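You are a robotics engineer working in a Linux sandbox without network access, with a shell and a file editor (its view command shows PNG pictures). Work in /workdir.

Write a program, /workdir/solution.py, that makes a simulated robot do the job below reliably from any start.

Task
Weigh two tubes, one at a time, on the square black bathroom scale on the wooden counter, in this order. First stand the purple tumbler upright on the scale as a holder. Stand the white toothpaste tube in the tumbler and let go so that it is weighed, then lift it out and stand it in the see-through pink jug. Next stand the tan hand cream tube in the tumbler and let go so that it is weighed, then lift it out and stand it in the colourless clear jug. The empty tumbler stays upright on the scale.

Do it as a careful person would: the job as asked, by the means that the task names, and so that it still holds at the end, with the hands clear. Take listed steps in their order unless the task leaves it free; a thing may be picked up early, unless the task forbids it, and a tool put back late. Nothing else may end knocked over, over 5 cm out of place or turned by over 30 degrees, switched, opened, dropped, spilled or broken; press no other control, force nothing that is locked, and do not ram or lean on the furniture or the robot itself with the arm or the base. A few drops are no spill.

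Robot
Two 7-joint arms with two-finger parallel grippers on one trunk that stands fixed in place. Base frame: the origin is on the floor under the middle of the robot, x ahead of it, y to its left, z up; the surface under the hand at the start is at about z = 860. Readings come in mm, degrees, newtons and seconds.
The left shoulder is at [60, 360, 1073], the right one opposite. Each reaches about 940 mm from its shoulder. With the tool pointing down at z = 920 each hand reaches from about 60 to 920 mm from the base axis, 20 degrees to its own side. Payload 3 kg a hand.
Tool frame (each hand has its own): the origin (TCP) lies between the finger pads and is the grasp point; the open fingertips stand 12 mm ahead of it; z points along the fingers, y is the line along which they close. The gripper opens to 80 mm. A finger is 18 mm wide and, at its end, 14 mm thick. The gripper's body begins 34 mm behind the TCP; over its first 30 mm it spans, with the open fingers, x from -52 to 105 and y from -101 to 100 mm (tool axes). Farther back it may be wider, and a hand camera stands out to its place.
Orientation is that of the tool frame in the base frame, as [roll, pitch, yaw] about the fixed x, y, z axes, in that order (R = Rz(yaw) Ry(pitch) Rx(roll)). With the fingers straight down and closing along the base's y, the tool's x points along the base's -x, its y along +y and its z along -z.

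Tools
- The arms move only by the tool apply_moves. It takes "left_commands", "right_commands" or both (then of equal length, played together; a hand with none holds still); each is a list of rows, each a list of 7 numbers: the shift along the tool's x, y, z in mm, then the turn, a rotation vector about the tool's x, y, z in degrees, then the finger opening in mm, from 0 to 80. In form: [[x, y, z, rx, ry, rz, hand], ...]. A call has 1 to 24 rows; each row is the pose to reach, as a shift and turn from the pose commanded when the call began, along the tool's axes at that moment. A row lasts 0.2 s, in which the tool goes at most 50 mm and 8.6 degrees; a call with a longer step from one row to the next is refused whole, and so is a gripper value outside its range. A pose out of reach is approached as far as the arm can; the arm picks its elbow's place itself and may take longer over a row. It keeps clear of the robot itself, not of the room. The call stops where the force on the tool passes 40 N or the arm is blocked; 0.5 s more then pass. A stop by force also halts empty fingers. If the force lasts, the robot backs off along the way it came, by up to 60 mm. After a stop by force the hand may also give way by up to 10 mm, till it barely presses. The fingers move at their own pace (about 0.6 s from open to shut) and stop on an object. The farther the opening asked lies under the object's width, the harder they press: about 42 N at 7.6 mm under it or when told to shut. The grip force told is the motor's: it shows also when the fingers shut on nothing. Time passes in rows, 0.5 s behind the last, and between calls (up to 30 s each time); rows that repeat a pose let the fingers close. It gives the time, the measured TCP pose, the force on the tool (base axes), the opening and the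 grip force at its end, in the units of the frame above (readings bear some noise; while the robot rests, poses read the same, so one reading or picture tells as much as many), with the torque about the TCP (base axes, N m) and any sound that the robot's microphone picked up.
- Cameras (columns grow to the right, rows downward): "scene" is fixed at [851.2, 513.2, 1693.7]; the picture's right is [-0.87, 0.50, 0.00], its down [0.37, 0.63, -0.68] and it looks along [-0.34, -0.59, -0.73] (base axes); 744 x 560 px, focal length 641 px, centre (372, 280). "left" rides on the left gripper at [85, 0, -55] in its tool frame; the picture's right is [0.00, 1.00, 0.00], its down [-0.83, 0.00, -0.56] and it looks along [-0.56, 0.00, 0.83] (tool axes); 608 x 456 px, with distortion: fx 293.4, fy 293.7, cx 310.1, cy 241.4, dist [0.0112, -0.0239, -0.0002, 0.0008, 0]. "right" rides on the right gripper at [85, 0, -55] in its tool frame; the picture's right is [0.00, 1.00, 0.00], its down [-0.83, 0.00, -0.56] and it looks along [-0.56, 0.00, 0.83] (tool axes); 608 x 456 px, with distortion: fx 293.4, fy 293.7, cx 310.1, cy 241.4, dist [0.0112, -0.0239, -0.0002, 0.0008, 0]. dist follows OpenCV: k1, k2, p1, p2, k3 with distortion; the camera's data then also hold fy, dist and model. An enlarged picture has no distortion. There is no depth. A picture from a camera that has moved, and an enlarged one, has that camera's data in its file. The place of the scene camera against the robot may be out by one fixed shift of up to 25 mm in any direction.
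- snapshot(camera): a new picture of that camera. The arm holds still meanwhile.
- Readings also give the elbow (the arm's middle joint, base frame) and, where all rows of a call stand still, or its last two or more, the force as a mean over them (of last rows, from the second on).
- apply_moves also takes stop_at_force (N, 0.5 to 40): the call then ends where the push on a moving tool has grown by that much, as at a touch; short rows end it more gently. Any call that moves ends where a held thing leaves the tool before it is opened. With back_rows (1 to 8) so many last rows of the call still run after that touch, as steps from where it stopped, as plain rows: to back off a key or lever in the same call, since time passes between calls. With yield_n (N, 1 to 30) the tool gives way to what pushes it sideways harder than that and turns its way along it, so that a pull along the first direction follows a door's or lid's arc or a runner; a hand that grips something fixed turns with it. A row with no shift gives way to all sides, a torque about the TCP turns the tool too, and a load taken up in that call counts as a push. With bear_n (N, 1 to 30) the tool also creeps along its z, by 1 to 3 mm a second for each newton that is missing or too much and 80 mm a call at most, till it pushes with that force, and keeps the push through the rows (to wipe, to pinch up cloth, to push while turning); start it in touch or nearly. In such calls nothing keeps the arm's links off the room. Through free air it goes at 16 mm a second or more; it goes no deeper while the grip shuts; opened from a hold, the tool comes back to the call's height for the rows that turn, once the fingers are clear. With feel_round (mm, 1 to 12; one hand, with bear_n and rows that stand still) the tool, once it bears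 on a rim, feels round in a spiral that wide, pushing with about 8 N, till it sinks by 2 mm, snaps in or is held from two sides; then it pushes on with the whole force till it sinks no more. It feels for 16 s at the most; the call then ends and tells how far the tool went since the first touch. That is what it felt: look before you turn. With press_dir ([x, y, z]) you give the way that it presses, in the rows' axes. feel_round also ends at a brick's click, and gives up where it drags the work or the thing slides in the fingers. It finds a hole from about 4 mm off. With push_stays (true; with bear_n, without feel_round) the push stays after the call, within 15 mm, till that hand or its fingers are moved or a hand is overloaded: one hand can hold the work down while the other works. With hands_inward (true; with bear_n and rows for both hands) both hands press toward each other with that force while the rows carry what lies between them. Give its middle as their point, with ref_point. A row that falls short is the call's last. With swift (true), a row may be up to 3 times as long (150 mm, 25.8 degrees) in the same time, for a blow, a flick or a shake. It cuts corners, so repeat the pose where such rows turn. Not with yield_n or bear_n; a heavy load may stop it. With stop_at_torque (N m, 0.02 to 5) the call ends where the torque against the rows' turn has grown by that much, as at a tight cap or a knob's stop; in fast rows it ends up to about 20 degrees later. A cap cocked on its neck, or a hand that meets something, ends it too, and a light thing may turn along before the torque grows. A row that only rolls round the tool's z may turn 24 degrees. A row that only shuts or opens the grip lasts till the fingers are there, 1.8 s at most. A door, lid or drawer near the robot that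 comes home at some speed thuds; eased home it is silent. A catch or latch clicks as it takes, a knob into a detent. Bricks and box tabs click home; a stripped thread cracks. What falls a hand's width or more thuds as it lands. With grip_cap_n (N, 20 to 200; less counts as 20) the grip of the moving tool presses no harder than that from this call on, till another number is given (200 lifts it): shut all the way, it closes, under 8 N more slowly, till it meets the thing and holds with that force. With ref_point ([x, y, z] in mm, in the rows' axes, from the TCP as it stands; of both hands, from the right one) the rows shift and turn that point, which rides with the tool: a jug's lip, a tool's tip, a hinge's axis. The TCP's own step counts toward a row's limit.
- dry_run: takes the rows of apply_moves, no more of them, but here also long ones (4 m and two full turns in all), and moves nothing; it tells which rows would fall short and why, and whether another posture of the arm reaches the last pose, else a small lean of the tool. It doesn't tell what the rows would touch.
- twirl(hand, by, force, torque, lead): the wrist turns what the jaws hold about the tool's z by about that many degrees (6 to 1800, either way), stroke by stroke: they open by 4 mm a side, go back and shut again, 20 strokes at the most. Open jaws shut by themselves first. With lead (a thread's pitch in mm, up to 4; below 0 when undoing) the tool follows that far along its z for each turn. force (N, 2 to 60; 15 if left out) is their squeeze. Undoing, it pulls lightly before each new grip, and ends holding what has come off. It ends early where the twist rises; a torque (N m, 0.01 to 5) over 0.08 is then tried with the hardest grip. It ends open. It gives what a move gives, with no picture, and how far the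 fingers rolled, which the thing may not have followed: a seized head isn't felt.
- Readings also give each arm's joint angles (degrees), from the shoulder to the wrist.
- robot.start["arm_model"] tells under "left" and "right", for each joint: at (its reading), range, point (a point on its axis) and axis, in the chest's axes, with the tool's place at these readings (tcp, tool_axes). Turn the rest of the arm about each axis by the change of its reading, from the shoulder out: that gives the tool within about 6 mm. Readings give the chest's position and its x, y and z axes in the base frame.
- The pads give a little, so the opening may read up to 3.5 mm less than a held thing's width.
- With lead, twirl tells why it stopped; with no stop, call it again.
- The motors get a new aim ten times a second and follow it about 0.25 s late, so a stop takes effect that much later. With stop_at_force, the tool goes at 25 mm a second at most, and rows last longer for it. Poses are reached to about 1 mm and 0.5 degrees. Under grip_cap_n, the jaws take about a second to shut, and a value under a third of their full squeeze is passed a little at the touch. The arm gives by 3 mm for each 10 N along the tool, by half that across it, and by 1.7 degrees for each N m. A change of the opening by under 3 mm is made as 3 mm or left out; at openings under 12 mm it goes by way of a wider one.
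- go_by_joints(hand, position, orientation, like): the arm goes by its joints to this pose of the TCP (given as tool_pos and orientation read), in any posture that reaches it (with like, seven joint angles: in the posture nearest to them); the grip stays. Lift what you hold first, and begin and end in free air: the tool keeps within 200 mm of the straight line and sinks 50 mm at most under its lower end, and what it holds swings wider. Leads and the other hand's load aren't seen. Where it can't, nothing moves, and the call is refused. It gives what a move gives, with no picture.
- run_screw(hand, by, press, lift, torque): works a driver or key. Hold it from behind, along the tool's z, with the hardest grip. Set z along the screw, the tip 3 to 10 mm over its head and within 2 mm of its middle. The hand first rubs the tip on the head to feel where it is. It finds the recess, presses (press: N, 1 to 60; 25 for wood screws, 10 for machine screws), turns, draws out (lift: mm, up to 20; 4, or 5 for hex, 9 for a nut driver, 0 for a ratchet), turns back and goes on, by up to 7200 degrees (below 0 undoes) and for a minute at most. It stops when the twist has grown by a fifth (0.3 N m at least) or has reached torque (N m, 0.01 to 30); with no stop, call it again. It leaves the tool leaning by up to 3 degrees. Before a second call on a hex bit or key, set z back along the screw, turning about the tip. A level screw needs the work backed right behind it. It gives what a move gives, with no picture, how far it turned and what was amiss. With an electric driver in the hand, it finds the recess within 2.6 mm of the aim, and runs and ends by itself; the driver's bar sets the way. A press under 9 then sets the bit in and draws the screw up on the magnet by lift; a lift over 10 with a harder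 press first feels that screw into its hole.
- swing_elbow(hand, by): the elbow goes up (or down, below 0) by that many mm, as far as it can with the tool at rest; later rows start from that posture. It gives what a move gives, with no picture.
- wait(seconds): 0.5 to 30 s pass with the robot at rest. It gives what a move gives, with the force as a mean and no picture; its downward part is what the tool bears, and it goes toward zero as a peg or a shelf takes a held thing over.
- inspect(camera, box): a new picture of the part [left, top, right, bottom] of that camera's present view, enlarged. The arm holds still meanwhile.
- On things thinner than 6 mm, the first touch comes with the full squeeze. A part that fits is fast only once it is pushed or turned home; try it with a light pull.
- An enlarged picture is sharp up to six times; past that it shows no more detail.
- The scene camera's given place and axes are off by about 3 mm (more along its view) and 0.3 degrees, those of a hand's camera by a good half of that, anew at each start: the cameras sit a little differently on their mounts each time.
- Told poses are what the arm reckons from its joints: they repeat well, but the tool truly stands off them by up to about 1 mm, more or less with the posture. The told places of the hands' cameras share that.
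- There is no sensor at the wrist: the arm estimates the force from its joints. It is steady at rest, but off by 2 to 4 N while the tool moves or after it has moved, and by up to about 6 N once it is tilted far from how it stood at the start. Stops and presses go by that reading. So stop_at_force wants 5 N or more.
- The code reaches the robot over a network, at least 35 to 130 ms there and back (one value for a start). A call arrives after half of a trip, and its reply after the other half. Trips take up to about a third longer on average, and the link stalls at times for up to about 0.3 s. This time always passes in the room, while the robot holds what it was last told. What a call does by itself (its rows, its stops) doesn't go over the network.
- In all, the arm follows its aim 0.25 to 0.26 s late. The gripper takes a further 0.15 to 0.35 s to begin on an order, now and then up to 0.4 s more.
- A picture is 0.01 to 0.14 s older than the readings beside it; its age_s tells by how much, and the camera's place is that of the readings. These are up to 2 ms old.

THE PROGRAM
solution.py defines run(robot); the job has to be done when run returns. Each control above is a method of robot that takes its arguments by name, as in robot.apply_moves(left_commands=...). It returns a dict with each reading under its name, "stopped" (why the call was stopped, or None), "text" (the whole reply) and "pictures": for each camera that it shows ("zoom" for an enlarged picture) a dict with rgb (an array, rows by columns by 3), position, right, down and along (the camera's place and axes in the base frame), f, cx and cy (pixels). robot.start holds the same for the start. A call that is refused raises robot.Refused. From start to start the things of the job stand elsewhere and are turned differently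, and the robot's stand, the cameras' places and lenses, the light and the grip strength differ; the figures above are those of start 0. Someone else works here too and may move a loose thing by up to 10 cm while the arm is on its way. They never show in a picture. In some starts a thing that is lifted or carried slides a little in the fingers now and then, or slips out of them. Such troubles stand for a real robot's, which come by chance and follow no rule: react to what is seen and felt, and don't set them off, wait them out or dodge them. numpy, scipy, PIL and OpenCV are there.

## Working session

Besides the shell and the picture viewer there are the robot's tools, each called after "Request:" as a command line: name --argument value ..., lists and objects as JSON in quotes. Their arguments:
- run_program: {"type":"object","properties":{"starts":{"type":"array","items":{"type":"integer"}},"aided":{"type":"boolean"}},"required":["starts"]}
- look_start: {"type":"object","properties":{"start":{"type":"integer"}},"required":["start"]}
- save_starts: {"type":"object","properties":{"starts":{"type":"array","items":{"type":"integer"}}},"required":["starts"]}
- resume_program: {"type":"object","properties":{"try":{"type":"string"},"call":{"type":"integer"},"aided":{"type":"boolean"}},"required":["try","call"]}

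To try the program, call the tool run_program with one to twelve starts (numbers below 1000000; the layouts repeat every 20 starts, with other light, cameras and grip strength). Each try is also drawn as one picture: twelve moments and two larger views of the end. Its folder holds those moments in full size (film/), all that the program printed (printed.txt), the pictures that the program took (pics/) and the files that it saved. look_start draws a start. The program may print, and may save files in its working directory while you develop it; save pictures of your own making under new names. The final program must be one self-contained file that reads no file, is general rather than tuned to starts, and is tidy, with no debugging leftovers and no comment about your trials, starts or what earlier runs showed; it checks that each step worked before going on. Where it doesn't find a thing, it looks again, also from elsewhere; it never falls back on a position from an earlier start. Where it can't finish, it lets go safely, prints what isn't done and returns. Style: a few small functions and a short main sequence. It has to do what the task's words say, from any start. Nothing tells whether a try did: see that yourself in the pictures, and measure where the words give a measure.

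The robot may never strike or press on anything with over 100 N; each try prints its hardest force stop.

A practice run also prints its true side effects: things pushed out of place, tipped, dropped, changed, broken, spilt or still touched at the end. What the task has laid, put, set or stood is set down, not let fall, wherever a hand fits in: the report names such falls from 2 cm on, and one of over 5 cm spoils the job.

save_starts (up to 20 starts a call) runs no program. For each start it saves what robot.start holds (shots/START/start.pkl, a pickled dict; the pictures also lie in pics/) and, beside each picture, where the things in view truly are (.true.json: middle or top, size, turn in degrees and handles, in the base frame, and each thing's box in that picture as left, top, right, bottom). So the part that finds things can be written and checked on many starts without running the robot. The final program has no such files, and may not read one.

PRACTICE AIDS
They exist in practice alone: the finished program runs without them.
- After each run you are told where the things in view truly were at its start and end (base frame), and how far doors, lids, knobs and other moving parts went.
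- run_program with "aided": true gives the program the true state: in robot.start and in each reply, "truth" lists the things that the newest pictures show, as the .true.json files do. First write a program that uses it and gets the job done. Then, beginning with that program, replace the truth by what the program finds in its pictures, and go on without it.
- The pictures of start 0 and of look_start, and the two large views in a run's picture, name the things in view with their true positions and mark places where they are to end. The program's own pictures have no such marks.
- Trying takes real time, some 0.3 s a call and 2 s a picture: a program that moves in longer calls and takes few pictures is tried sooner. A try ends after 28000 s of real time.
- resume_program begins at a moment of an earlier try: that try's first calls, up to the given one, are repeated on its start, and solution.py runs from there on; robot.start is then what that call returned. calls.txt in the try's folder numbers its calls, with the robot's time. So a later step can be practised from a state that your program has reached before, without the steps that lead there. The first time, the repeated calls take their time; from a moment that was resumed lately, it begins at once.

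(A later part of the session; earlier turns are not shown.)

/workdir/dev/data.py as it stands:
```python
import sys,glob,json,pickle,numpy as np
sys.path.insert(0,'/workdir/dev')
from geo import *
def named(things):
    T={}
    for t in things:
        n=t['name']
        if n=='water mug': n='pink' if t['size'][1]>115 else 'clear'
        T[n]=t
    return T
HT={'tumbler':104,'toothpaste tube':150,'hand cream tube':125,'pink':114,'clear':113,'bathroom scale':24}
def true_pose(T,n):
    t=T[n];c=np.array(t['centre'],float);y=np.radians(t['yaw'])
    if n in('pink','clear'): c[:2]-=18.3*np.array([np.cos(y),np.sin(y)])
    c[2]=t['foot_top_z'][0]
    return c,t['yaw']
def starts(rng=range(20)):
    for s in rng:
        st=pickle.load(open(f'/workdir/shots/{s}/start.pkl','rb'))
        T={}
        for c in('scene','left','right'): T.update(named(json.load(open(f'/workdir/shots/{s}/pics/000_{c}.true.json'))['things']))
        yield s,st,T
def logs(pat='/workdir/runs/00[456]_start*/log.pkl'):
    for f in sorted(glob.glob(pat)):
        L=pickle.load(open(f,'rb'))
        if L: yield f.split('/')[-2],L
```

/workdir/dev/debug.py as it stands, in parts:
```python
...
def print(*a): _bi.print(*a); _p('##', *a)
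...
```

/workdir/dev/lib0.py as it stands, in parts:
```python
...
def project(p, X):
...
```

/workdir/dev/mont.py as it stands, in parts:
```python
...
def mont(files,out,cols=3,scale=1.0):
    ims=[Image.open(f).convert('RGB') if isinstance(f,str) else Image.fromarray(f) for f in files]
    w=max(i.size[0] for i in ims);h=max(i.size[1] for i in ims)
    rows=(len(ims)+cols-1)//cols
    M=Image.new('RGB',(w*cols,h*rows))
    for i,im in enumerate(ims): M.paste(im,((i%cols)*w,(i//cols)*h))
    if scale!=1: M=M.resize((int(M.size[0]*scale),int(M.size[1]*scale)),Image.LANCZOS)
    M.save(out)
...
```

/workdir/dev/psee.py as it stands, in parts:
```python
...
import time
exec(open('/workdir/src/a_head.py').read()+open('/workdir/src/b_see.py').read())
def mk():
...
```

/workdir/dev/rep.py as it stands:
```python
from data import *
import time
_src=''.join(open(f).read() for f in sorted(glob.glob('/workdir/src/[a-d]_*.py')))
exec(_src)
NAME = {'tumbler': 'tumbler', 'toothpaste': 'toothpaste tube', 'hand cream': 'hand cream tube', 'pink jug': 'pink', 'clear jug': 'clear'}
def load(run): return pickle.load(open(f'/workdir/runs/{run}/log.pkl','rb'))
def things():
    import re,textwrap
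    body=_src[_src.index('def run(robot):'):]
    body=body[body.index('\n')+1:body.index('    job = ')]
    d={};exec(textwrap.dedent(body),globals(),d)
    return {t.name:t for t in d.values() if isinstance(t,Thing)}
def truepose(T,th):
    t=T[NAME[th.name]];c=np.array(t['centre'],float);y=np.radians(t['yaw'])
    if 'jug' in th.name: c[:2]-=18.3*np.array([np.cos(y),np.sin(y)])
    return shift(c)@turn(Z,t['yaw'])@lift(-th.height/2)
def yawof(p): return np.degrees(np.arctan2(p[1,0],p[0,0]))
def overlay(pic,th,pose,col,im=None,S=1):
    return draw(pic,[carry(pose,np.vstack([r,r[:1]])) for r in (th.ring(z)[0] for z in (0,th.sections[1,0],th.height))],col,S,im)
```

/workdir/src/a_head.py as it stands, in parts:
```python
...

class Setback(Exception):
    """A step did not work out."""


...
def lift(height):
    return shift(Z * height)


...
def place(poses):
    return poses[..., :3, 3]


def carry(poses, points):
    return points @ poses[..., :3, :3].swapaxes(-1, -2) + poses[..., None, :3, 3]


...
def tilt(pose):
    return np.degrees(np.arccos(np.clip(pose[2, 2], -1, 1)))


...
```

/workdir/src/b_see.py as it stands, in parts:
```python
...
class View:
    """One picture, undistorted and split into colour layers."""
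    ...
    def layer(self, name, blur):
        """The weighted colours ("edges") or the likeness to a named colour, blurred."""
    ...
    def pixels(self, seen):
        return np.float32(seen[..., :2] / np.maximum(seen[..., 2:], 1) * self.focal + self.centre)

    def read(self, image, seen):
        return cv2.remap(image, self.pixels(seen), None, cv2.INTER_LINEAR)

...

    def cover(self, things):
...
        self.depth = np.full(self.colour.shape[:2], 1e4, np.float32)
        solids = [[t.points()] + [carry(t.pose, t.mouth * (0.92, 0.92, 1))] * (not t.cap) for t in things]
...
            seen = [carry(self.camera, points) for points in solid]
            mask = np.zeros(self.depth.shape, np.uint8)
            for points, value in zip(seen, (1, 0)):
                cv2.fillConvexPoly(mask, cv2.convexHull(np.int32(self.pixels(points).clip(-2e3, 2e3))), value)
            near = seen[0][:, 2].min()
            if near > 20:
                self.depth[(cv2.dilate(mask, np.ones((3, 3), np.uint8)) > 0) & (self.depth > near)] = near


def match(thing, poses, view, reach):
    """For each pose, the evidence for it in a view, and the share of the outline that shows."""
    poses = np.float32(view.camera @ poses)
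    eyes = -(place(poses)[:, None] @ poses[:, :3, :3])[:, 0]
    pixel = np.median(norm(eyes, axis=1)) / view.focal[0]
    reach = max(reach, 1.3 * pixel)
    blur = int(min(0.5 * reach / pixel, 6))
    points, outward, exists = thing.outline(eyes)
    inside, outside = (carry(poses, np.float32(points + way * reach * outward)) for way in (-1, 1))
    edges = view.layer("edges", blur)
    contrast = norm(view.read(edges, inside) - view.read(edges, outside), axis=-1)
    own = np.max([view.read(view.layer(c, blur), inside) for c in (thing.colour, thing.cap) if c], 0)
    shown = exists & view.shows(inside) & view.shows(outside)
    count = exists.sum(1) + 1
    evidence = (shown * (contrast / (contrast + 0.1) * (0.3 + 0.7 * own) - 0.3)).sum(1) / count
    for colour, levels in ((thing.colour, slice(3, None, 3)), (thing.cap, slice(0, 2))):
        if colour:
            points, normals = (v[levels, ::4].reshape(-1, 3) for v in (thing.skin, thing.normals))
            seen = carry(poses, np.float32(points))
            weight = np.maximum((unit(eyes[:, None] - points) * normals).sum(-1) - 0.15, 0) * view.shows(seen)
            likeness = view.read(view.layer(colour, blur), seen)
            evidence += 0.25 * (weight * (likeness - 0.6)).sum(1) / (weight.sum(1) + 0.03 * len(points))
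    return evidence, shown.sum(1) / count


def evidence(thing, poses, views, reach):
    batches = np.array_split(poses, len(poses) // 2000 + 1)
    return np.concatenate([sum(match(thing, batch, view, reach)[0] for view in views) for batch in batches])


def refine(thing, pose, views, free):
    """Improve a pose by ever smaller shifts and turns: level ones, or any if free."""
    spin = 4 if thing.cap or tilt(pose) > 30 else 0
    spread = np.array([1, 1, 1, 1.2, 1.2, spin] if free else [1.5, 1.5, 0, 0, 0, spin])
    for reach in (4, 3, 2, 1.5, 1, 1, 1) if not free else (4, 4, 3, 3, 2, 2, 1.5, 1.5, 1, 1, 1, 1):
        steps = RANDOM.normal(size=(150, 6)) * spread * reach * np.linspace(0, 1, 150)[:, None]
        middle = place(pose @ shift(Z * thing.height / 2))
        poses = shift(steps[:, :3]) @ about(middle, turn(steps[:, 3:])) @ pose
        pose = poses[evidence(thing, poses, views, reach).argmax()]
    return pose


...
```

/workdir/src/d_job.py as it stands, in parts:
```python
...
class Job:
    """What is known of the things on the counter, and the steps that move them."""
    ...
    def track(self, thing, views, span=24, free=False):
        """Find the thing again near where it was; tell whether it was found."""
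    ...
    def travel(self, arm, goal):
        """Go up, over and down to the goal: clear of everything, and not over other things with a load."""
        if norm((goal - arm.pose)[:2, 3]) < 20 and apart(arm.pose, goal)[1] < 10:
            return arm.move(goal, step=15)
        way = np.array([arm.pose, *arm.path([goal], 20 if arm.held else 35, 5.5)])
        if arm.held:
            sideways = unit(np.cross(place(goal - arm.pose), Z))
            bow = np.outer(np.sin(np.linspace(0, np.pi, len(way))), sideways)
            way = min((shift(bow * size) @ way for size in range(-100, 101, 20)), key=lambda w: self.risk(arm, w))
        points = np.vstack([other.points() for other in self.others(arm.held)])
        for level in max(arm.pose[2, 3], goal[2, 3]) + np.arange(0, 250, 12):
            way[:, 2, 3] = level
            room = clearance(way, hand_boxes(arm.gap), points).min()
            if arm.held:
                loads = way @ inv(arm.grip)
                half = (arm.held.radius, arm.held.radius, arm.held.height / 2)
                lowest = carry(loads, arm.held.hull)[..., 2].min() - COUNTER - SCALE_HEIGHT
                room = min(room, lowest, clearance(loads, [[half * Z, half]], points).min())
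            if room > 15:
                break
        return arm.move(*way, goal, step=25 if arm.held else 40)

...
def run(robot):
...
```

Request:
run_program --starts '[11,14,2,5,8,19]' --aided true

```text
start 11: the program ran to its end; ended at 230 s after 143 calls; force stops 0; side effects: none; picture: runs/008_start11/film.png
truly, at the start (base frame, mm): tumbler middle [501.0, 64.0, 912.0], turned -149.0 degrees; bathroom scale pan top [572.0, -250.0, 884.0], turned 90.0 degrees; toothpaste tube middle [498.0, 153.0, 935.0], turned -17.0 degrees; water mug middle [663.0, 22.0, 917.0], turned -86.0 degrees; hand cream tube middle [488.0, 298.0, 922.0], turned 178.0 degrees; water mug middle [615.0, 267.0, 917.0], turned 105.0 degrees; label printer print button middle [600.0, 488.0, 901.0], slid to -0.0 (shut 0.0, open 2.0); dehumidifier switch middle [892.0, -215.0, 1128.0], turned to -0.0 degrees (shut 0.0, open 24.0); label printer switch middle [600.0, 535.0, 903.0], turned to 0.0 degrees (shut 0.0, open 24.0); bathroom scale middle [590.0, -250.0, 872.0], turned 90.0 degrees; label printer tape lid middle [676.0, 510.0, 905.0], turned to -0.0 degrees (shut 0.0, open 100.0); label printer middle [640.0, 510.0, 880.0], turned -90.0 degrees
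truly, at the end (base frame, mm): tumbler middle [583.0, -233.0, 936.0], turned -149.0 degrees; bathroom scale pan top [572.0, -250.0, 884.0], turned 90.0 degrees; toothpaste tube middle [661.0, 42.0, 939.0], turned 2.0 degrees; water mug middle [663.0, 22.0, 917.0], turned -86.0 degrees; hand cream tube middle [620.0, 250.0, 926.0], turned 148.0 degrees; water mug middle [615.0, 267.0, 917.0], turned 105.0 degrees; label printer switch middle [600.0, 535.0, 903.0], turned to 0.0 degrees (shut 0.0, open 24.0); label printer print button middle [600.0, 488.0, 901.0], slid to -0.0 (shut 0.0, open 2.0); label printer middle [640.0, 510.0, 880.0], turned -90.0 degrees; label printer tape lid middle [676.0, 510.0, 905.0], turned to -0.0 degrees (shut 0.0, open 100.0); face cloth middle [611.0, -682.0, 863.0], its own corners [[503.0, -545.0, 863.0], [474.0, -781.0, 863.0], [713.0, -814.0, 863.0], [742.0, -576.0, 863.0]], 100% lying open
truly, parts that move: label printer print button slides from 0 (shut) to 2 (open) mm: -0 at the start, -0 to -0 on the way, -0 at the end; dehumidifier switch turns from 0 (shut) to 24 (open) degrees: -0 at the start, -0 to -0 on the way, -0 at the end; label printer switch turns from 0 (shut) to 24 (open) degrees: 0 at the start, 0 to 0 on the way, 0 at the end; label printer tape lid turns from 0 (shut) to 100 (open) degrees: -0 at the start, -0 to -0 on the way, -0 at the end; carbon monoxide alarm test button slides from 0 (shut) to 2 (open) mm: -0 at the start, -0 to -0 on the way, -0 at the end; shoe dryer timer turns from 0 (shut) to 180 (open) degrees: 0 at the start, 0 to 0 on the way, 0 at the end; kettle switch turns from 0 (shut) to 14 (open) degrees: 0 at the start, 0 to 0 on the way, 0 at the end
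Done.

start 14: the program ran to its end; ended at 265 s after 164 calls; force stops 0; side effects: none; picture: runs/008_start14/film.png
truly, at the start (base frame, mm): tumbler middle [539.0, -6.0, 912.0], turned 107.0 degrees; bathroom scale pan top [622.0, -250.0, 884.0], turned 90.0 degrees; toothpaste tube middle [534.0, 78.0, 935.0], turned -46.0 degrees; water mug middle [716.0, 50.0, 917.0], turned -80.0 degrees; hand cream tube middle [559.0, 173.0, 922.0], turned -128.0 degrees; water mug middle [695.0, 223.0, 917.0], turned -170.0 degrees; dehumidifier switch middle [942.0, -215.0, 1128.0], turned to -0.0 degrees (shut 0.0, open 24.0); bathroom scale middle [640.0, -250.0, 872.0], turned 90.0 degrees; label printer print button middle [650.0, 488.0, 901.0], slid to -0.0 (shut 0.0, open 2.0); label printer tape lid middle [726.0, 510.0, 905.0], turned to -0.0 degrees (shut 0.0, open 100.0); label printer switch middle [650.0, 535.0, 903.0], turned to 0.0 degrees (shut 0.0, open 24.0); label printer middle [690.0, 510.0, 880.0], turned -90.0 degrees; polishing pad middle [845.0, -200.0, 875.0]; open beeswax tin middle [830.0, -330.0, 871.0], turned -90.0 degrees; dehumidifier middle [1020.0, -150.0, 1012.0], turned -90.0 degrees; shoe dryer timer middle [900.0, 60.0, 958.0], turned to 0.0 degrees (shut 0.0, open 180.0)
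truly, at the end (base frame, mm): tumbler middle [604.0, -213.0, 936.0], turned 107.0 degrees; bathroom scale pan top [622.0, -250.0, 884.0], turned 90.0 degrees; toothpaste tube middle [713.0, 69.0, 939.0], turned -47.0 degrees; water mug middle [716.0, 50.0, 917.0], turned -80.0 degrees; hand cream tube middle [714.0, 226.0, 926.0], turned -127.0 degrees; water mug middle [695.0, 223.0, 917.0], turned -170.0 degrees; label printer switch middle [650.0, 535.0, 903.0], turned to 0.0 degrees (shut 0.0, open 24.0); label printer print button middle [650.0, 488.0, 901.0], slid to -0.0 (shut 0.0, open 2.0); label printer middle [690.0, 510.0, 880.0], turned -90.0 degrees; label printer tape lid middle [726.0, 510.0, 905.0], turned to -0.0 degrees (shut 0.0, open 100.0)
truly, parts that move: dehumidifier switch turns from 0 (shut) to 24 (open) degrees: -0 at the start, -0 to -0 on the way, -0 at the end; label printer print button slides from 0 (shut) to 2 (open) mm: -0 at the start, -0 to -0 on the way, -0 at the end; label printer tape lid turns from 0 (shut) to 100 (open) degrees: -0 at the start, -0 to -0 on the way, -0 at the end; label printer switch turns from 0 (shut) to 24 (open) degrees: 0 at the start, 0 to 0 on the way, 0 at the end; shoe dryer timer turns from 0 (shut) to 180 (open) degrees: 0 at the start, 0 to 0 on the way, 0 at the end; labels drawer slides from 0 (shut) to 465 (open) mm: 0 at the start, 0 to 0 on the way, 0 at the end
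Done.

start 2: the program ran to its end; ended at 553 s after 230 calls; force stops 0; side effects: none; picture: runs/008_start2/film.png
truly, at the start (base frame, mm): tumbler middle [598.0, -39.0, 912.0], turned 12.0 degrees; bathroom scale pan top [622.0, -300.0, 884.0], turned 90.0 degrees; toothpaste tube middle [520.0, 80.0, 935.0], turned -123.0 degrees; water mug middle [750.0, -22.0, 917.0], turned 90.0 degrees; hand cream tube middle [583.0, 214.0, 922.0], turned -116.0 degrees; water mug middle [710.0, 204.0, 917.0], turned -116.0 degrees; dehumidifier switch middle [942.0, -265.0, 1128.0], turned to -0.0 degrees (shut 0.0, open 24.0); bathroom scale middle [640.0, -300.0, 872.0], turned 90.0 degrees; polishing pad middle [845.0, -250.0, 875.0]; open beeswax tin middle [830.0, -380.0, 871.0], turned -90.0 degrees; label printer print button middle [650.0, 438.0, 901.0], slid to -0.0 (shut 0.0, open 2.0); dehumidifier middle [1020.0, -200.0, 1012.0], turned -90.0 degrees; shoe dryer timer middle [900.0, 10.0, 958.0], turned to 0.0 degrees (shut 0.0, open 180.0); label printer switch middle [650.0, 485.0, 903.0], turned to 0.0 degrees (shut 0.0, open 24.0)
truly, at the end (base frame, mm): tumbler middle [577.0, -237.0, 936.0], turned 13.0 degrees; bathroom scale pan top [622.0, -300.0, 884.0], turned 90.0 degrees; toothpaste tube middle [749.0, -39.0, 939.0], turned -134.0 degrees; water mug middle [750.0, -22.0, 917.0], turned 90.0 degrees; hand cream tube middle [577.0, -236.0, 950.0], turned -115.0 degrees; water mug middle [710.0, 204.0, 917.0], turned -116.0 degrees; bathroom scale middle [640.0, -300.0, 872.0], turned 90.0 degrees; dehumidifier switch middle [942.0, -265.0, 1128.0], turned to -0.0 degrees (shut 0.0, open 24.0); polishing pad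 middle [845.0, -250.0, 875.0]
truly, parts that move: dehumidifier switch turns from 0 (shut) to 24 (open) degrees: -0 at the start, -0 to -0 on the way, -0 at the end; label printer print button slides from 0 (shut) to 2 (open) mm: -0 at the start, -0 to -0 on the way, -0 at the end; shoe dryer timer turns from 0 (shut) to 180 (open) degrees: 0 at the start, 0 to 0 on the way, 0 at the end; label printer switch turns from 0 (shut) to 24 (open) degrees: 0 at the start, 0 to 0 on the way, 0 at the end; label printer tape lid turns from 0 (shut) to 100 (open) degrees: -0 at the start, -0 to -0 on the way, -0 at the end; carbon monoxide alarm test button slides from 0 (shut) to 2 (open) mm: -0 at the start, -0 to -0 on the way, -0 at the end; labels drawer slides from 0 (shut) to 465 (open) mm: 0 at the start, 0 to 0 on the way, 0 at the end
Looking again: the tumbler is not where it was.
Looking again: the left arm cannot reach that far.
Looking again: the left arm cannot reach that far.
Looking again: the left arm cannot reach that far.
Looking again: the left arm cannot reach that far.
Looking again: the left arm cannot reach that far.
Looking again: the left arm cannot reach that far.
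Looking again: the left arm cannot reach that far.
Looking again: the left arm cannot reach that far.
Not done: the hand cream does not stand in or on the clear jug.

start 5: the program ran to its end; ended at 292 s after 168 calls; force stops 0; side effects: none; picture: runs/008_start5/film.png
truly, at the start (base frame, mm): tumbler middle [595.0, -91.0, 912.0], turned 50.0 degrees; bathroom scale pan top [672.0, -350.0, 884.0], turned 90.0 degrees; toothpaste tube middle [628.0, 112.0, 935.0], turned -15.0 degrees; water mug middle [800.0, -72.0, 917.0], turned 90.0 degrees; hand cream tube middle [607.0, 215.0, 922.0], turned -153.0 degrees; water mug middle [765.0, 129.0, 917.0], turned -52.0 degrees; bathroom scale middle [690.0, -350.0, 872.0], turned 90.0 degrees; label printer print button middle [700.0, 388.0, 901.0], slid to -0.0 (shut 0.0, open 2.0); label printer switch middle [700.0, 435.0, 903.0], turned to 0.0 degrees (shut 0.0, open 24.0); label printer tape lid middle [776.0, 410.0, 905.0], turned to -0.0 degrees (shut 0.0, open 100.0); label printer middle [740.0, 410.0, 880.0], turned -90.0 degrees
truly, at the end (base frame, mm): tumbler middle [606.0, -262.0, 936.0], turned 51.0 degrees; bathroom scale pan top [672.0, -350.0, 884.0], turned 90.0 degrees; toothpaste tube middle [801.0, -92.0, 939.0], turned -2.0 degrees; water mug middle [800.0, -72.0, 917.0], turned 90.0 degrees; hand cream tube middle [754.0, 143.0, 926.0], turned -143.0 degrees; water mug middle [765.0, 129.0, 917.0], turned -52.0 degrees; label printer switch middle [700.0, 435.0, 903.0], turned to 0.0 degrees (shut 0.0, open 24.0); label printer print button middle [700.0, 388.0, 901.0], slid to -0.0 (shut 0.0, open 2.0)
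truly, parts that move: label printer print button slides from 0 (shut) to 2 (open) mm: -0 at the start, -0 to -0 on the way, -0 at the end; label printer switch turns from 0 (shut) to 24 (open) degrees: 0 at the start, 0 to 0 on the way, 0 at the end; label printer tape lid turns from 0 (shut) to 100 (open) degrees: -0 at the start, -0 to -0 on the way, -0 at the end; shoe dryer timer turns from 0 (shut) to 180 (open) degrees: 0 at the start, 0 to 0 on the way, 0 at the end; labels drawer slides from 0 (shut) to 465 (open) mm: 0 at the start, 0 to 0 on the way, 0 at the end; dehumidifier switch turns from 0 (shut) to 24 (open) degrees: -0 at the start, -0 to -0 on the way, -0 at the end; carbon monoxide alarm test button slides from 0 (shut) to 2 (open) mm: -0 at the start, -0 to -0 on the way, -0 at the end
Looking again: the toothpaste slipped from the fingers.
Done.

start 8: the program ran to its end; ended at 228 s after 141 calls; force stops 0; side effects: none; picture: runs/008_start8/film.png
truly, at the start (base frame, mm): tumbler middle [516.0, -20.0, 912.0], turned 87.0 degrees; bathroom scale pan top [622.0, -300.0, 884.0], turned 90.0 degrees; toothpaste tube middle [606.0, -23.0, 935.0], turned -54.0 degrees; water mug middle [750.0, -22.0, 917.0], turned 90.0 degrees; hand cream tube middle [552.0, 165.0, 922.0], turned 4.0 degrees; water mug middle [699.0, 154.0, 917.0], turned -24.0 degrees; bathroom scale middle [640.0, -300.0, 872.0], turned 90.0 degrees; dehumidifier switch middle [942.0, -265.0, 1128.0], turned to -0.0 degrees (shut 0.0, open 24.0); label printer print button middle [650.0, 438.0, 901.0], slid to -0.0 (shut 0.0, open 2.0); label printer tape lid middle [726.0, 460.0, 905.0], turned to -0.0 degrees (shut 0.0, open 100.0);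 label printer switch middle [650.0, 485.0, 903.0], turned to 0.0 degrees (shut 0.0, open 24.0); label printer middle [690.0, 460.0, 880.0], turned -90.0 degrees
truly, at the end (base frame, mm): tumbler middle [582.0, -233.0, 936.0], turned 87.0 degrees; bathroom scale pan top [622.0, -300.0, 884.0], turned 90.0 degrees; toothpaste tube middle [749.0, -40.0, 939.0], turned 5.0 degrees; water mug middle [750.0, -22.0, 917.0], turned 90.0 degrees; hand cream tube middle [681.0, 161.0, 926.0], turned 34.0 degrees; water mug middle [699.0, 154.0, 917.0], turned -24.0 degrees; label printer switch middle [650.0, 485.0, 903.0], turned to 0.0 degrees (shut 0.0, open 24.0); label printer print button middle [650.0, 438.0, 901.0], slid to -0.0 (shut 0.0, open 2.0); label printer middle [690.0, 460.0, 880.0], turned -90.0 degrees; label printer tape lid middle [726.0, 460.0, 905.0], turned to -0.0 degrees (shut 0.0, open 100.0)
truly, parts that move: dehumidifier switch turns from 0 (shut) to 24 (open) degrees: -0 at the start, -0 to -0 on the way, -0 at the end; label printer print button slides from 0 (shut) to 2 (open) mm: -0 at the start, -0 to -0 on the way, -0 at the end; label printer tape lid turns from 0 (shut) to 100 (open) degrees: -0 at the start, -0 to -0 on the way, -0 at the end; label printer switch turns from 0 (shut) to 24 (open) degrees: 0 at the start, 0 to 0 on the way, 0 at the end; carbon monoxide alarm test button slides from 0 (shut) to 2 (open) mm: -0 at the start, -0 to -0 on the way, -0 at the end; shoe dryer timer turns from 0 (shut) to 180 (open) degrees: 0 at the start, 0 to 0 on the way, 0 at the end; labels drawer slides from 0 (shut) to 465 (open) mm: 0 at the start, 0 to 0 on the way, 0 at the end
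Done.

start 19: the program ran to its end; ended at 217 s after 138 calls; force stops 0; side effects: none; picture: runs/008_start19/film.png
truly, at the start (base frame, mm): tumbler middle [466.0, -3.0, 912.0], turned 98.0 degrees; bathroom scale pan top [572.0, -250.0, 884.0], turned 90.0 degrees; toothpaste tube middle [466.0, 76.0, 935.0], turned -106.0 degrees; water mug middle [700.0, 28.0, 917.0], turned 90.0 degrees; hand cream tube middle [519.0, 177.0, 922.0], turned -121.0 degrees; water mug middle [649.0, 220.0, 917.0], turned 51.0 degrees; dehumidifier switch middle [892.0, -215.0, 1128.0], turned to -0.0 degrees (shut 0.0, open 24.0); bathroom scale middle [590.0, -250.0, 872.0], turned 90.0 degrees; polishing pad middle [795.0, -200.0, 875.0]; dehumidifier middle [970.0, -150.0, 1012.0], turned -90.0 degrees; open beeswax tin middle [780.0, -330.0, 871.0], turned -90.0 degrees; label printer print button middle [600.0, 488.0, 901.0], slid to -0.0 (shut 0.0, open 2.0)
truly, at the end (base frame, mm): tumbler middle [584.0, -233.0, 936.0], turned 98.0 degrees; bathroom scale pan top [572.0, -250.0, 884.0], turned 90.0 degrees; toothpaste tube middle [699.0, 10.0, 939.0], turned -117.0 degrees; water mug middle [700.0, 28.0, 917.0], turned 90.0 degrees; hand cream tube middle [638.0, 204.0, 926.0], turned -131.0 degrees; water mug middle [649.0, 220.0, 917.0], turned 51.0 degrees; label printer switch middle [599.0, 535.0, 903.0], turned to 0.0 degrees (shut 0.0, open 24.0); label printer print button middle [600.0, 488.0, 901.0], slid to -0.0 (shut 0.0, open 2.0); label printer middle [640.0, 510.0, 880.0], turned -90.0 degrees; label printer tape lid middle [676.0, 510.0, 905.0], turned to -0.0 degrees (shut 0.0, open 100.0); face cloth middle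 [612.0, -682.0, 863.0], its own corners [[503.0, -544.0, 863.0], [474.0, -781.0, 863.0], [713.0, -813.0, 863.0], [743.0, -576.0, 863.0]], 100% lying open
truly, parts that move: dehumidifier switch turns from 0 (shut) to 24 (open) degrees: -0 at the start, -0 to -0 on the way, -0 at the end; label printer print button slides from 0 (shut) to 2 (open) mm: -0 at the start, -0 to -0 on the way, -0 at the end; label printer switch turns from 0 (shut) to 24 (open) degrees: 0 at the start, 0 to 0 on the way, 0 at the end; label printer tape lid turns from 0 (shut) to 100 (open) degrees: -0 at the start, -0 to -0 on the way, -0 at the end; carbon monoxide alarm test button slides from 0 (shut) to 2 (open) mm: -0 at the start, -0 to -0 on the way, -0 at the end; shoe dryer timer turns from 0 (shut) to 180 (open) degrees: 0 at the start, 0 to 0 on the way, 0 at the end
Done.
```

```bash
cd /workdir && grep -v "see " runs/008_start2/out.txt | tail -32 | head -12 | cut -c1-200; grep -v "see " runs/008_start5/out.txt | cut -c1-150 | head -20
cat > dev/ev.py <<'EOF'
from rep import *
import collections, multiprocessing as mp
cv2.setNumThreads(1)
def kind(e):
    t=e['truth'][NAME[e['name']]]
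    if any(h[0]==e['name'] for h in e['held'].values()): return 'held'
    if t.get('tilt',0)>4: return 'fallen'
    if e['name'] in('toothpaste','hand cream'): return {860:'bench',864:'jug',888:'tumb'}[min((860,864,888),key=lambda z:abs(z-t['foot_top_z'][0]))]
    if e['held']: return 'holder'
    return 'free'
def setup(L,e,cache={}):
    TH=things();job=Job.__new__(Job);job.things=[TH[n] for n in('tumbler','pink jug','clear jug','toothpaste','hand cream')];job.scale=e['scale']
    for n,p in e['poses'].items(): TH[n].pose=p
    return job,TH[e['name']],[View(*L['views'][i]) for i in e['views']]
def one(run):
    global search
    L=load(run);res=[];orig=search;last={}
    def spy(*a,**k): r=orig(*a,**k);last['r']=r;return r
    search=spy
    for i,e in enumerate(L['events']):
        if e['kind']!='track' or NAME[e['name']] not in e['truth']: continue
        k=kind(e)
        if k=='fallen': continue
        job,th,V=setup(L,e);tp=truepose(e['truth'],th)
        if norm(place(tp-th.pose))>25: continue
        job.track(th,V,**e['k']);p,q=last['r']
        foot=place(p-tp);top=place((p-tp)@lift(th.height))
        res.append((e['name'][:5]+' '+k,run[4:],i,q,norm(foot[:2]),norm(top[:2]),foot[2],abs((yawof(p)-yawof(tp)+90)%180-90) if th.cap else 0,tilt(p)))
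    search=orig
    return res
if __name__=='__main__':
    runs=[r.split('/')[-1] for pat in sys.argv[1:] for r in sorted(glob.glob('/workdir/runs/'+pat))]
    R=sum(mp.Pool(2).map(one,runs,1),[]);G=collections.defaultdict(list)
    for r in R: G[r[0]].append(r)
    for k in sorted(G):
        a=np.array([r[3:] for r in G[k]]);w=G[k][a[:,0].argmin()];w2=G[k][a[:,1].argmax()]
        f=lambda c:f"{np.median(abs(a[:,c])):.1f}/{abs(a[:,c]).max():.1f}"
        print(f"{k:13s} n{len(a):3d} q min {a[:,0].min():.2f} med {np.median(a[:,0]):.2f} foot {f(1)} top {f(2)} z {f(3)} yaw {f(4)} tilt {f(5)} worst {w[1]}:{w[2]} {w2[1]}:{w2[2]}")
EOF
cd dev && time python ev.py '008_*'
```

```text
 175.2 lower True -0.8 gap 9.0 [864.0, 1014.0]
 178.2 plan hand cream -> tumbler ('right', array([583., 214., 978.]), array([ 64., -32.,  -0.]))
 188.8 picked hand cream gap 8.7 err 0.7 0.1 -1.6 yaw -1 tilt 0.1/1 true [583 214 923]
 188.8 aim hand cream -> tumbler [ 577. -237. 1007.] [ 64. -32.   0.] gap 8.7
 196.5 aim hand cream -> tumbler [ 578. -236. 1006.] [ 64. -32.   0.] gap 8.7
 205.9    stop stopped in row 11 (right hand): the force on the tool changed by as mu [578.9, -236.7, 1005.8]
 205.9 lower True 0.3 gap 8.7 [888.0, 1014.0]
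 216.1 plan hand cream -> clear jug ('left', array([ 577., -236., 1006.]), array([-115.,  -32.,    0.]))
 223.9    reach left hand out of reach, approached as far as the arm can: row 9 (row 9: the arm is stretched; short by 20.0 mm and 1.0 degrees)
 223.9 ## Looking again: the left arm cannot reach that far.
 246.6 plan hand cream -> clear jug ('left', array([ 577., -236., 1006.]), array([-115.,  -32.,    0.]))
 270.5    reach left hand out of reach, approached as far as the arm can: row 9 (row 9: the arm is stretched; short by 21.0 mm and 1.0 degrees)
  24.5 plan tumbler -> scale ('right', array([595., -91., 953.]), array([ 0., -0.,  0.]))
  58.5 picked tumbler gap 60.2 err -0.4 0.8 1.1 tilt 0.2/0 true [595 -91 912]
  58.5 aim tumbler -> scale [ 604. -261.  977.] [0. 0. 0.] gap 60.2
  62.1 aim tumbler -> scale [ 604. -261.  978.] [0. 0. 0.] gap 60.2
  68.5    stop stopped in row 13 (right hand): the force on the tool changed by as mu [604.9, -261.2, 977.9]
  68.5 lower True -0.5 gap 60.2 [884.0, 988.0]
  71.5 plan toothpaste -> tumbler ('right', array([628., 112., 996.]), array([165.,  24.,   0.]))
  88.9 picked toothpaste gap 8.3 err -0.2 0.3 0.0 yaw -1 tilt 0.1/0 true [628 112 935]
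  88.9 aim toothpaste -> tumbler [ 605. -261. 1024.] [165.  24.   0.] gap 8.3
  90.5    stop stopped in row 4 (right hand): the held thing left the tool; the comma [627.8, 111.8, 1078.8]
  90.5 ## Looking again: the toothpaste slipped from the fingers.
 113.4 plan toothpaste -> tumbler ('right', array([617., 122., 996.]), array([158.,  24.,   0.]))
 144.8 picked toothpaste gap 8.6 err 0.3 -0.3 -0.5 yaw 0 tilt 0.3/0 true [617 122 935]
 144.8 aim toothpaste -> tumbler [ 605. -261. 1024.] [158.  24.   0.] gap 8.6
 152.0 aim toothpaste -> tumbler [ 605. -262. 1028.] [158.  24.  -0.] gap 7.4
 162.1    stop stopped in row 13 (right hand): the force on the tool changed by as mu [605.0, -261.4, 1027.8]
 162.1 lower True 0.3 gap 7.4 [888.0, 1039.0]
 169.9    dry right hand would fall short: row 4, 5, 6 (row 4: joint 7 at its end (1 is at the shoulder); short by 2.0 mm and 68.0 degrees; another po
 169.9    dry right hand would fall short: row 4, 5, 6 (row 4: joint 7 at its end (1 is at the shoulder); short by 2.0 mm and 68.0 degrees; another po
 169.9    dry right hand would fall short: row 4, 5, 6 (row 4: joint 7 at its end (1 is at the shoulder); short by 2.0 mm and 68.0 degrees; another pomultiprocessing.pool.RemoteTraceback: 
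"""
Traceback (most recent call last):
  File "/workdir/dev/ev.py", line 26, in one
    job.track(th,V,**e['k']);p,q=last['r']
                                 ~~~~^^^^^
KeyError: 'r'
"""

The above exception was the direct cause of the following exception:

Traceback (most recent call last):
  File "/workdir/dev/ev.py", line 33, in <module>
    R=sum(mp.Pool(2).map(one,runs,1),[]);G=collections.defaultdict(list)
          ~~~~~~~~~~~~~~^^^^^^^^^^^^
KeyError: 'r'

real	0m1.338s
user	0m2.164s
sys	0m0.261s
```

```bash
cd /workdir && cat > dev/ed.py <<'EOF'
A,B,C,D,G=['/workdir/'+p for p in('src/a_head.py','src/b_see.py','src/c_arm.py','src/d_job.py','dev/debug.py')]
def sub(p,a,b):
    s=open(p).read(); assert s.count(a)>=1,(p,a); open(p,'w').write(s.replace(a,b))
EOF
cd dev && python - <<'EOF'
from ed import *
sub(D,'''        for level in max(arm.pose[2, 3], goal[2, 3]) + np.arange(0, 250, 12):
            way[:, 2, 3] = level
''','''        for level in goal[2, 3] + np.arange(0, 250, 12):
            way[:, 2, 3] = np.maximum(way[:, 2, 3], level)
''')
sub('ev.py','''    global search
    L=load(run);res=[];orig=search;last={}''','''    import rep
    L=load(run);res=[];orig=rep.search;last={}''')
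sub('ev.py','    search=spy','    rep.search=spy');sub('ev.py','    search=orig','    rep.search=orig')
EOF
time python ev.py '008_*'
```

```text
clear holder  n  5 q min 0.34 med 0.36 foot 2.5/5.6 top 2.5/5.6 z 0.0/0.0 yaw 0.0/0.0 tilt 0.0/0.0 worst start19:27 start19:27
hand  bench   n 15 q min 0.30 med 0.35 foot 2.6/3.6 top 2.6/3.6 z 0.0/0.5 yaw 2.3/7.3 tilt 0.0/0.0 worst start14:28 start14:20
hand  held    n 12 q min 0.33 med 0.44 foot 2.4/5.5 top 3.9/8.4 z 3.0/4.2 yaw 2.4/7.8 tilt 1.8/4.0 worst start8:21 start8:21
hand  jug     n  5 q min 0.39 med 0.48 foot 2.4/3.5 top 2.4/3.5 z 1.0/1.0 yaw 2.7/5.0 tilt 0.0/0.0 worst start14:32 start19:28
hand  tumb    n 16 q min -0.00 med 0.13 foot 6.0/15.5 top 6.0/15.5 z 0.0/0.5 yaw 3.5/23.2 tilt 0.0/0.0 worst start11:23 start19:25
pink  holder  n  6 q min 0.19 med 0.38 foot 2.1/4.3 top 2.1/4.3 z 0.0/0.0 yaw 0.0/0.0 tilt 0.0/0.0 worst start14:17 start19:17
tooth bench   n 14 q min 0.29 med 0.32 foot 2.3/4.5 top 2.3/4.5 z 0.0/0.0 yaw 1.7/5.2 tilt 0.0/0.0 worst start11:10 start14:10
tooth held    n 12 q min 0.37 med 0.43 foot 3.4/6.8 top 3.1/6.0 z 3.1/4.3 yaw 4.2/32.6 tilt 2.5/3.4 worst start14:11 start19:16
tooth jug     n  6 q min 0.26 med 0.33 foot 2.5/5.2 top 2.5/5.2 z 0.0/0.0 yaw 1.4/4.2 tilt 0.0/0.0 worst start5:25 start19:18
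tooth tumb    n 18 q min 0.14 med 0.21 foot 3.0/10.4 top 3.0/10.4 z 0.0/0.0 yaw 2.0/10.6 tilt 0.0/0.0 worst start5:22 start19:14
tumbl free    n 18 q min 0.30 med 0.46 foot 2.0/12.7 top 2.0/12.7 z 0.0/0.0 yaw 0.0/0.0 tilt 0.0/0.0 worst start19:5 start19:8
tumbl held    n  6 q min 0.37 med 0.48 foot 1.8/4.6 top 4.1/10.4 z 1.1/5.2 yaw 0.0/0.0 tilt 2.0/6.4 worst start19:7 start5:7
tumbl holder  n 12 q min 0.40 med 0.49 foot 3.0/5.0 top 3.0/5.0 z 0.0/0.0 yaw 0.0/0.0 tilt 0.0/0.0 worst start14:12 start19:12
real	0m34.947s
user	1m7.733s
sys	0m0.960s
```

```bash
cd /workdir/dev && cat > show.py <<'EOF'
from ev import *
import rep
ims=[]
for a in sys.argv[2:]:
    run,i=a.split(':');L=load(run);e=L['events'][int(i)]
    job,th,V=setup(L,e);tp=truepose(e['truth'],th)
    last={};orig=rep.search
    def spy(*a,**k): r=orig(*a,**k);last.setdefault('r',[]).append(r);return r
    rep.search=spy
    getattr(job,e['kind'])(th,V,**e['k']);rep.search=orig
    p,q=max(last['r'],key=lambda r:r[1])
    print(a,e['name'],[round(float(r[1]),2) for r in last['r']],place(p-tp).round(1),[np.round(match(th,np.array([tp,p]),v,1.5),2).T.tolist() for v in V])
    for v,j in zip(V,e['views']):
        pic=L['views'][j][0];im=pic['rgb'].copy();im[(v.depth<1e4)&(np.indices(v.depth.shape).sum(0)%6==0)]=(255,255,0)
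        im=overlay(pic,th,tp,(0,255,0),im);im=overlay(pic,th,p,(255,0,0),im)
        c=project(pic,carry(p,th.hull)).mean(0).astype(int).clip((170,170),np.maximum(np.array(im.shape[1::-1])-170,170))
        ims.append(im[c[1]-170:c[1]+170,c[0]-170:c[0]+170])
mont(ims,'../view/a.png',int(sys.argv[1]),1.2)
EOF
python show.py 4 008_start11:23 008_start19:25 008_start19:8 008_start5:22 008_start19:16 008_start19:14
```

```text
008_start11:23 hand cream [-0.03] [12.9 22.2  0.5] [[[-0.08, 0.47], [-0.09, 0.6]], [[0.0, 0.28], [0.05, 0.42]]]
008_start19:25 hand cream [0.1] [ 3.5 14.7  0. ] [[[0.05, 0.25], [0.09, 0.28]], [[-0.09, 0.38], [-0.01, 0.43]]]
008_start19:8 tumbler [0.33] [-0.4  2.4  0. ] [[[0.12, 0.98], [0.16, 0.98]], [[0.4, 0.84], [0.46, 0.88]]]
008_start5:22 toothpaste [0.14] [-4.5 -0.8  0. ] [[[0.05, 0.34], [0.17, 0.34]], [[-0.02, 0.79], [0.0, 0.88]]]
008_start19:16 toothpaste [0.54] [1.4 5.8 1.6] [[[0.29, 0.79], [0.42, 0.79]], [[0.19, 0.88], [0.47, 0.87]]]
008_start19:14 toothpaste [0.33] [1.8 9.9 0. ] [[[0.08, 0.37], [0.22, 0.34]], [[0.04, 0.48], [0.08, 0.56]]]
```

View /workdir/view/a.png

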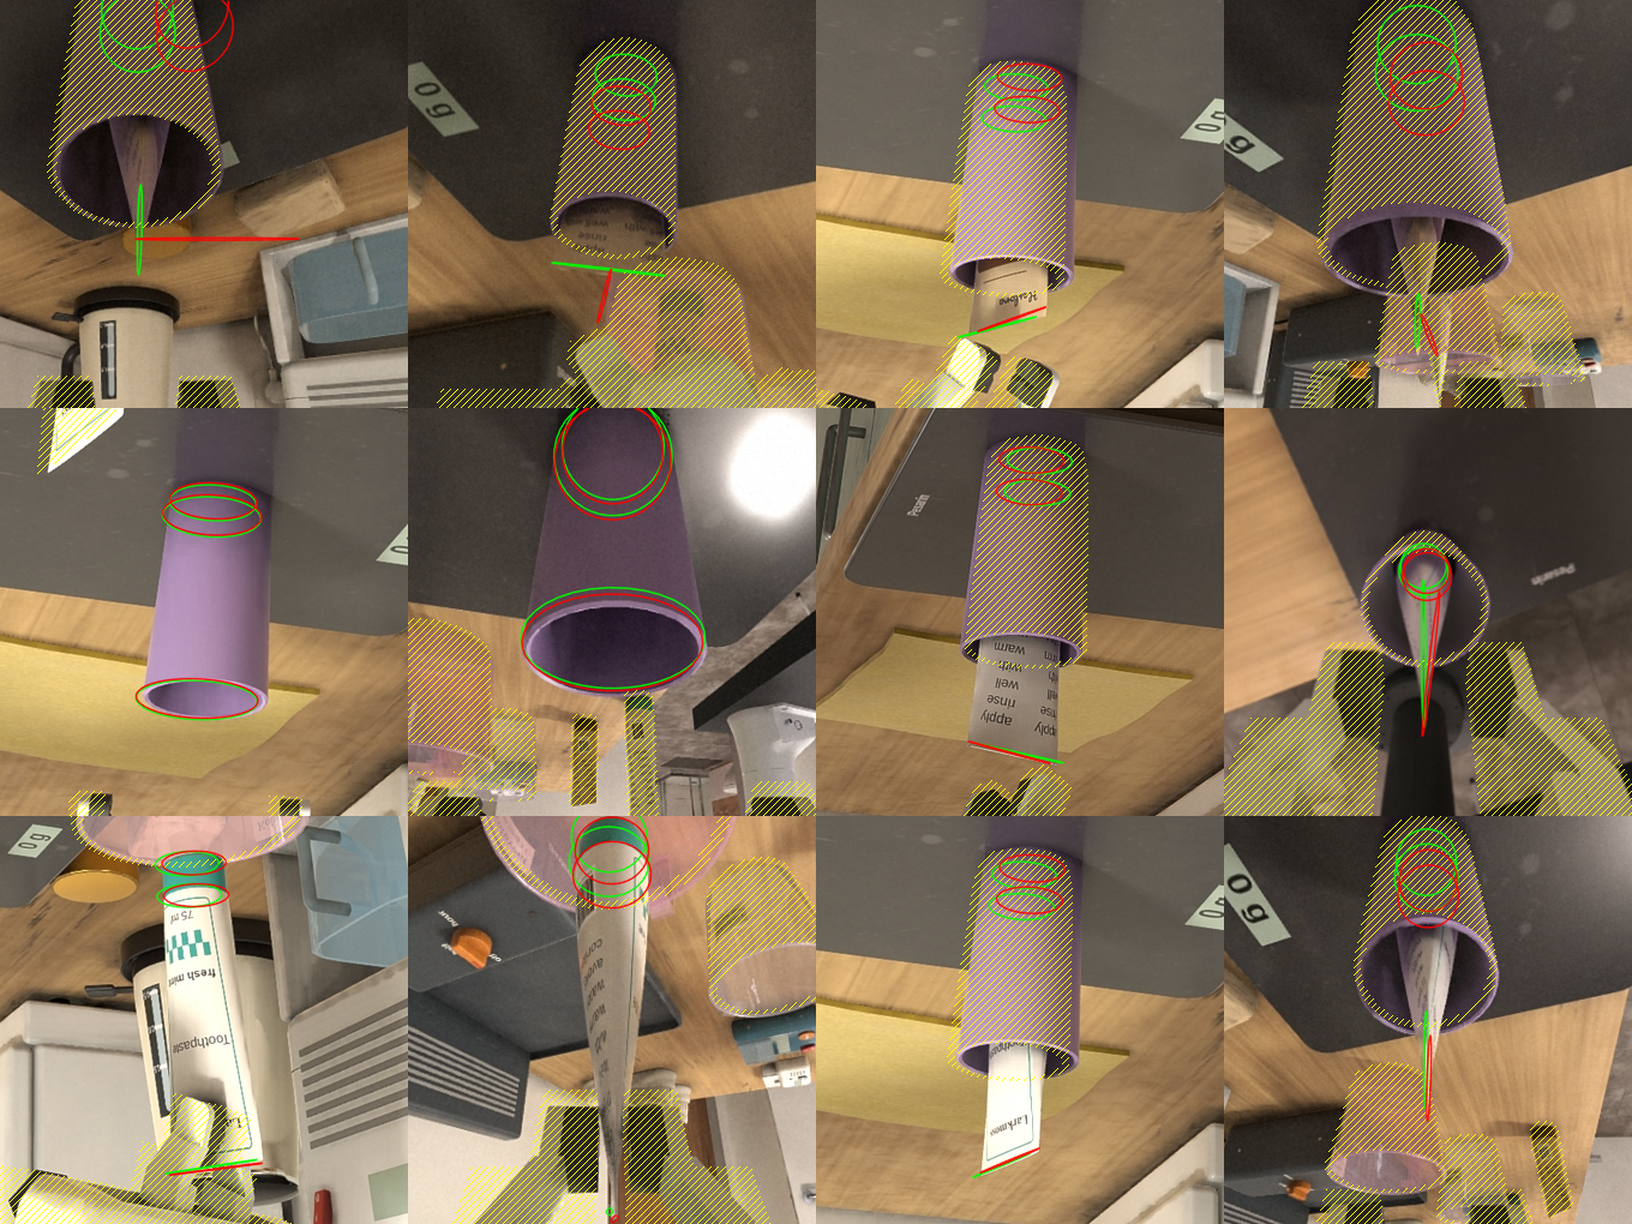

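```bash
cd /workdir/dev && python - <<'EOF'
from ed import *
sub(B,'''        """Note what the hands and these things hide; a vessel leaves its mouth open."""
        self.depth = np.full(self.colour.shape[:2], 1e4, np.float32)
        solids = [[t.points()] + [carry(t.pose, t.mouth * (0.92, 0.92, 1))] * (not t.cap) for t in things]
        for solid in solids + [[part] for part in self.hands]:
            seen = [carry(self.camera, points) for points in solid]
            mask = np.zeros(self.depth.shape, np.uint8)
            for points, value in zip(seen, (1, 0)):
                cv2.fillConvexPoly(mask, cv2.convexHull(np.int32(self.pixels(points).clip(-2e3, 2e3))), value)
            near = seen[0][:, 2].min()
            if near > 20:
                self.depth[(cv2.dilate(mask, np.ones((3, 3), np.uint8)) > 0) & (self.depth > near)] = near
''','''        """Note what the hands and these things hide, and what is foreign in the tumbler's mouth."""
        self.depth = np.full(self.colour.shape[:2], 1e4, np.float32)
        self.foreign = np.zeros_like(self.depth)
        for points, thing in [(thing.points(), thing) for thing in things] + [(part, None) for part in self.hands]:
            near, mask = carry(self.camera, points)[:, 2].min(), self.shape(points)
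            if thing and not thing.cap and (inv(self.camera @ thing.pose))[2, 3] > thing.height:
                mouth = self.shape(carry(thing.pose, thing.mouth * (0.9, 0.9, 1)))
                mask &= ~mouth
                if thing.colour == "purple":
                    self.foreign = mouth * (1 - 2 * self.layer("purple", 0))
            if near > 20:
                self.depth[mask & (self.depth > near)] = near
''')
sub(B,'''    def cover(self''','''    def shape(self, points):
        """The pixels within the outline of these points."""
        hull = cv2.convexHull(np.int32(self.pixels(carry(self.camera, points)).clip(-2e3, 2e3)))
        return cv2.fillConvexPoly(np.zeros(self.colour.shape[:2], np.uint8), hull, 1) > 0

    def cover(self''')
sub(B,"reach = max(reach, 1.3 * pixel)","reach = max(reach, 1.3 * pixel, pixel * view.focal[0] / P['far'])")
sub(B,"slice(3, None, 3)","slice(3, None, 2)")
sub(B,"likeness = view.read(view.layer(colour, blur), seen)","likeness = view.read(view.layer(colour, blur), seen) + P['odd'] * view.read(view.foreign, seen)")
sub(B,'''        pose = poses[evidence(thing, poses, views, reach).argmax()]
''','''        tipped = np.degrees(norm(poses[:, :3, 2] - axis, axis=1))
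        pose = poses[(evidence(thing, poses, views, reach) - P['reg'] * tipped).argmax()]
''')
sub(B,"    spin = 4 if thing.cap or tilt(pose) > 30 else 0\n","    axis, spin = pose[:3, 2], 4 if thing.cap or tilt(pose) > 30 else 0\n")
sub(A,"class Setback","import os\nP = dict(far=200, odd=2, reg=0.015); P.update(eval('dict(%s)' % os.environ.get('P', '')))\n\n\nclass Setback")
sub('ev.py',"        res.append((","""        if k=='held': last['foot']=foot
        if k=='holder' and 'foot' in last: top=foot-last['foot']
        res.append((""")
EOF
python ev.py '008_*'
```

```text
clear holder  n  5 q min 0.36 med 0.43 foot 2.9/3.9 top 2.5/4.0 z 0.0/0.0 yaw 0.0/0.0 tilt 0.0/0.0 worst start14:31 start19:27
hand  bench   n 15 q min 0.33 med 0.38 foot 1.7/3.5 top 1.7/3.5 z 0.0/0.5 yaw 2.7/6.0 tilt 0.0/0.0 worst start8:19 start11:19
hand  held    n 12 q min 0.41 med 0.54 foot 1.9/5.8 top 2.9/7.3 z 2.2/3.8 yaw 3.4/15.0 tilt 0.9/3.1 worst start8:21 start19:21
hand  jug     n  5 q min 0.43 med 0.51 foot 2.5/3.2 top 2.5/3.2 z 1.0/1.0 yaw 3.9/4.3 tilt 0.0/0.0 worst start14:32 start5:35
hand  tumb    n 16 q min 0.45 med 0.61 foot 4.0/13.9 top 4.0/13.9 z 0.0/0.5 yaw 2.0/25.6 tilt 0.0/0.0 worst start8:23 start19:24
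pink  holder  n  6 q min 0.21 med 0.42 foot 2.4/4.7 top 3.4/5.3 z 0.0/0.0 yaw 0.0/0.0 tilt 0.0/0.0 worst start14:17 start19:17
tooth bench   n 14 q min 0.31 med 0.39 foot 2.2/4.3 top 2.2/4.3 z 0.0/0.0 yaw 3.0/9.2 tilt 0.0/0.0 worst start11:10 start19:10
tooth held    n 12 q min 0.44 med 0.60 foot 2.5/5.8 top 2.7/10.9 z 2.2/4.1 yaw 2.7/15.6 tilt 0.6/4.0 worst start5:23 start19:16
tooth jug     n  6 q min 0.28 med 0.37 foot 2.6/5.3 top 2.6/5.3 z 0.0/0.0 yaw 5.7/11.1 tilt 0.0/0.0 worst start5:25 start19:18
tooth tumb    n 18 q min 0.28 med 0.48 foot 4.3/19.3 top 4.3/19.3 z 0.0/0.0 yaw 6.5/73.3 tilt 0.0/0.0 worst start8:15 start8:15
tumbl free    n 18 q min 0.40 med 0.53 foot 1.6/4.4 top 1.6/4.4 z 0.0/0.0 yaw 0.0/0.0 tilt 0.0/0.0 worst start19:5 start5:8
tumbl held    n  6 q min 0.53 med 0.58 foot 2.2/5.0 top 2.2/4.7 z 0.9/5.5 yaw 0.0/0.0 tilt 0.4/0.8 worst start8:7 start5:7
tumbl holder  n 12 q min 0.48 med 0.55 foot 2.1/3.9 top 3.5/5.7 z 0.0/0.0 yaw 0.0/0.0 tilt 0.0/0.0 worst start14:12 start8:12
```

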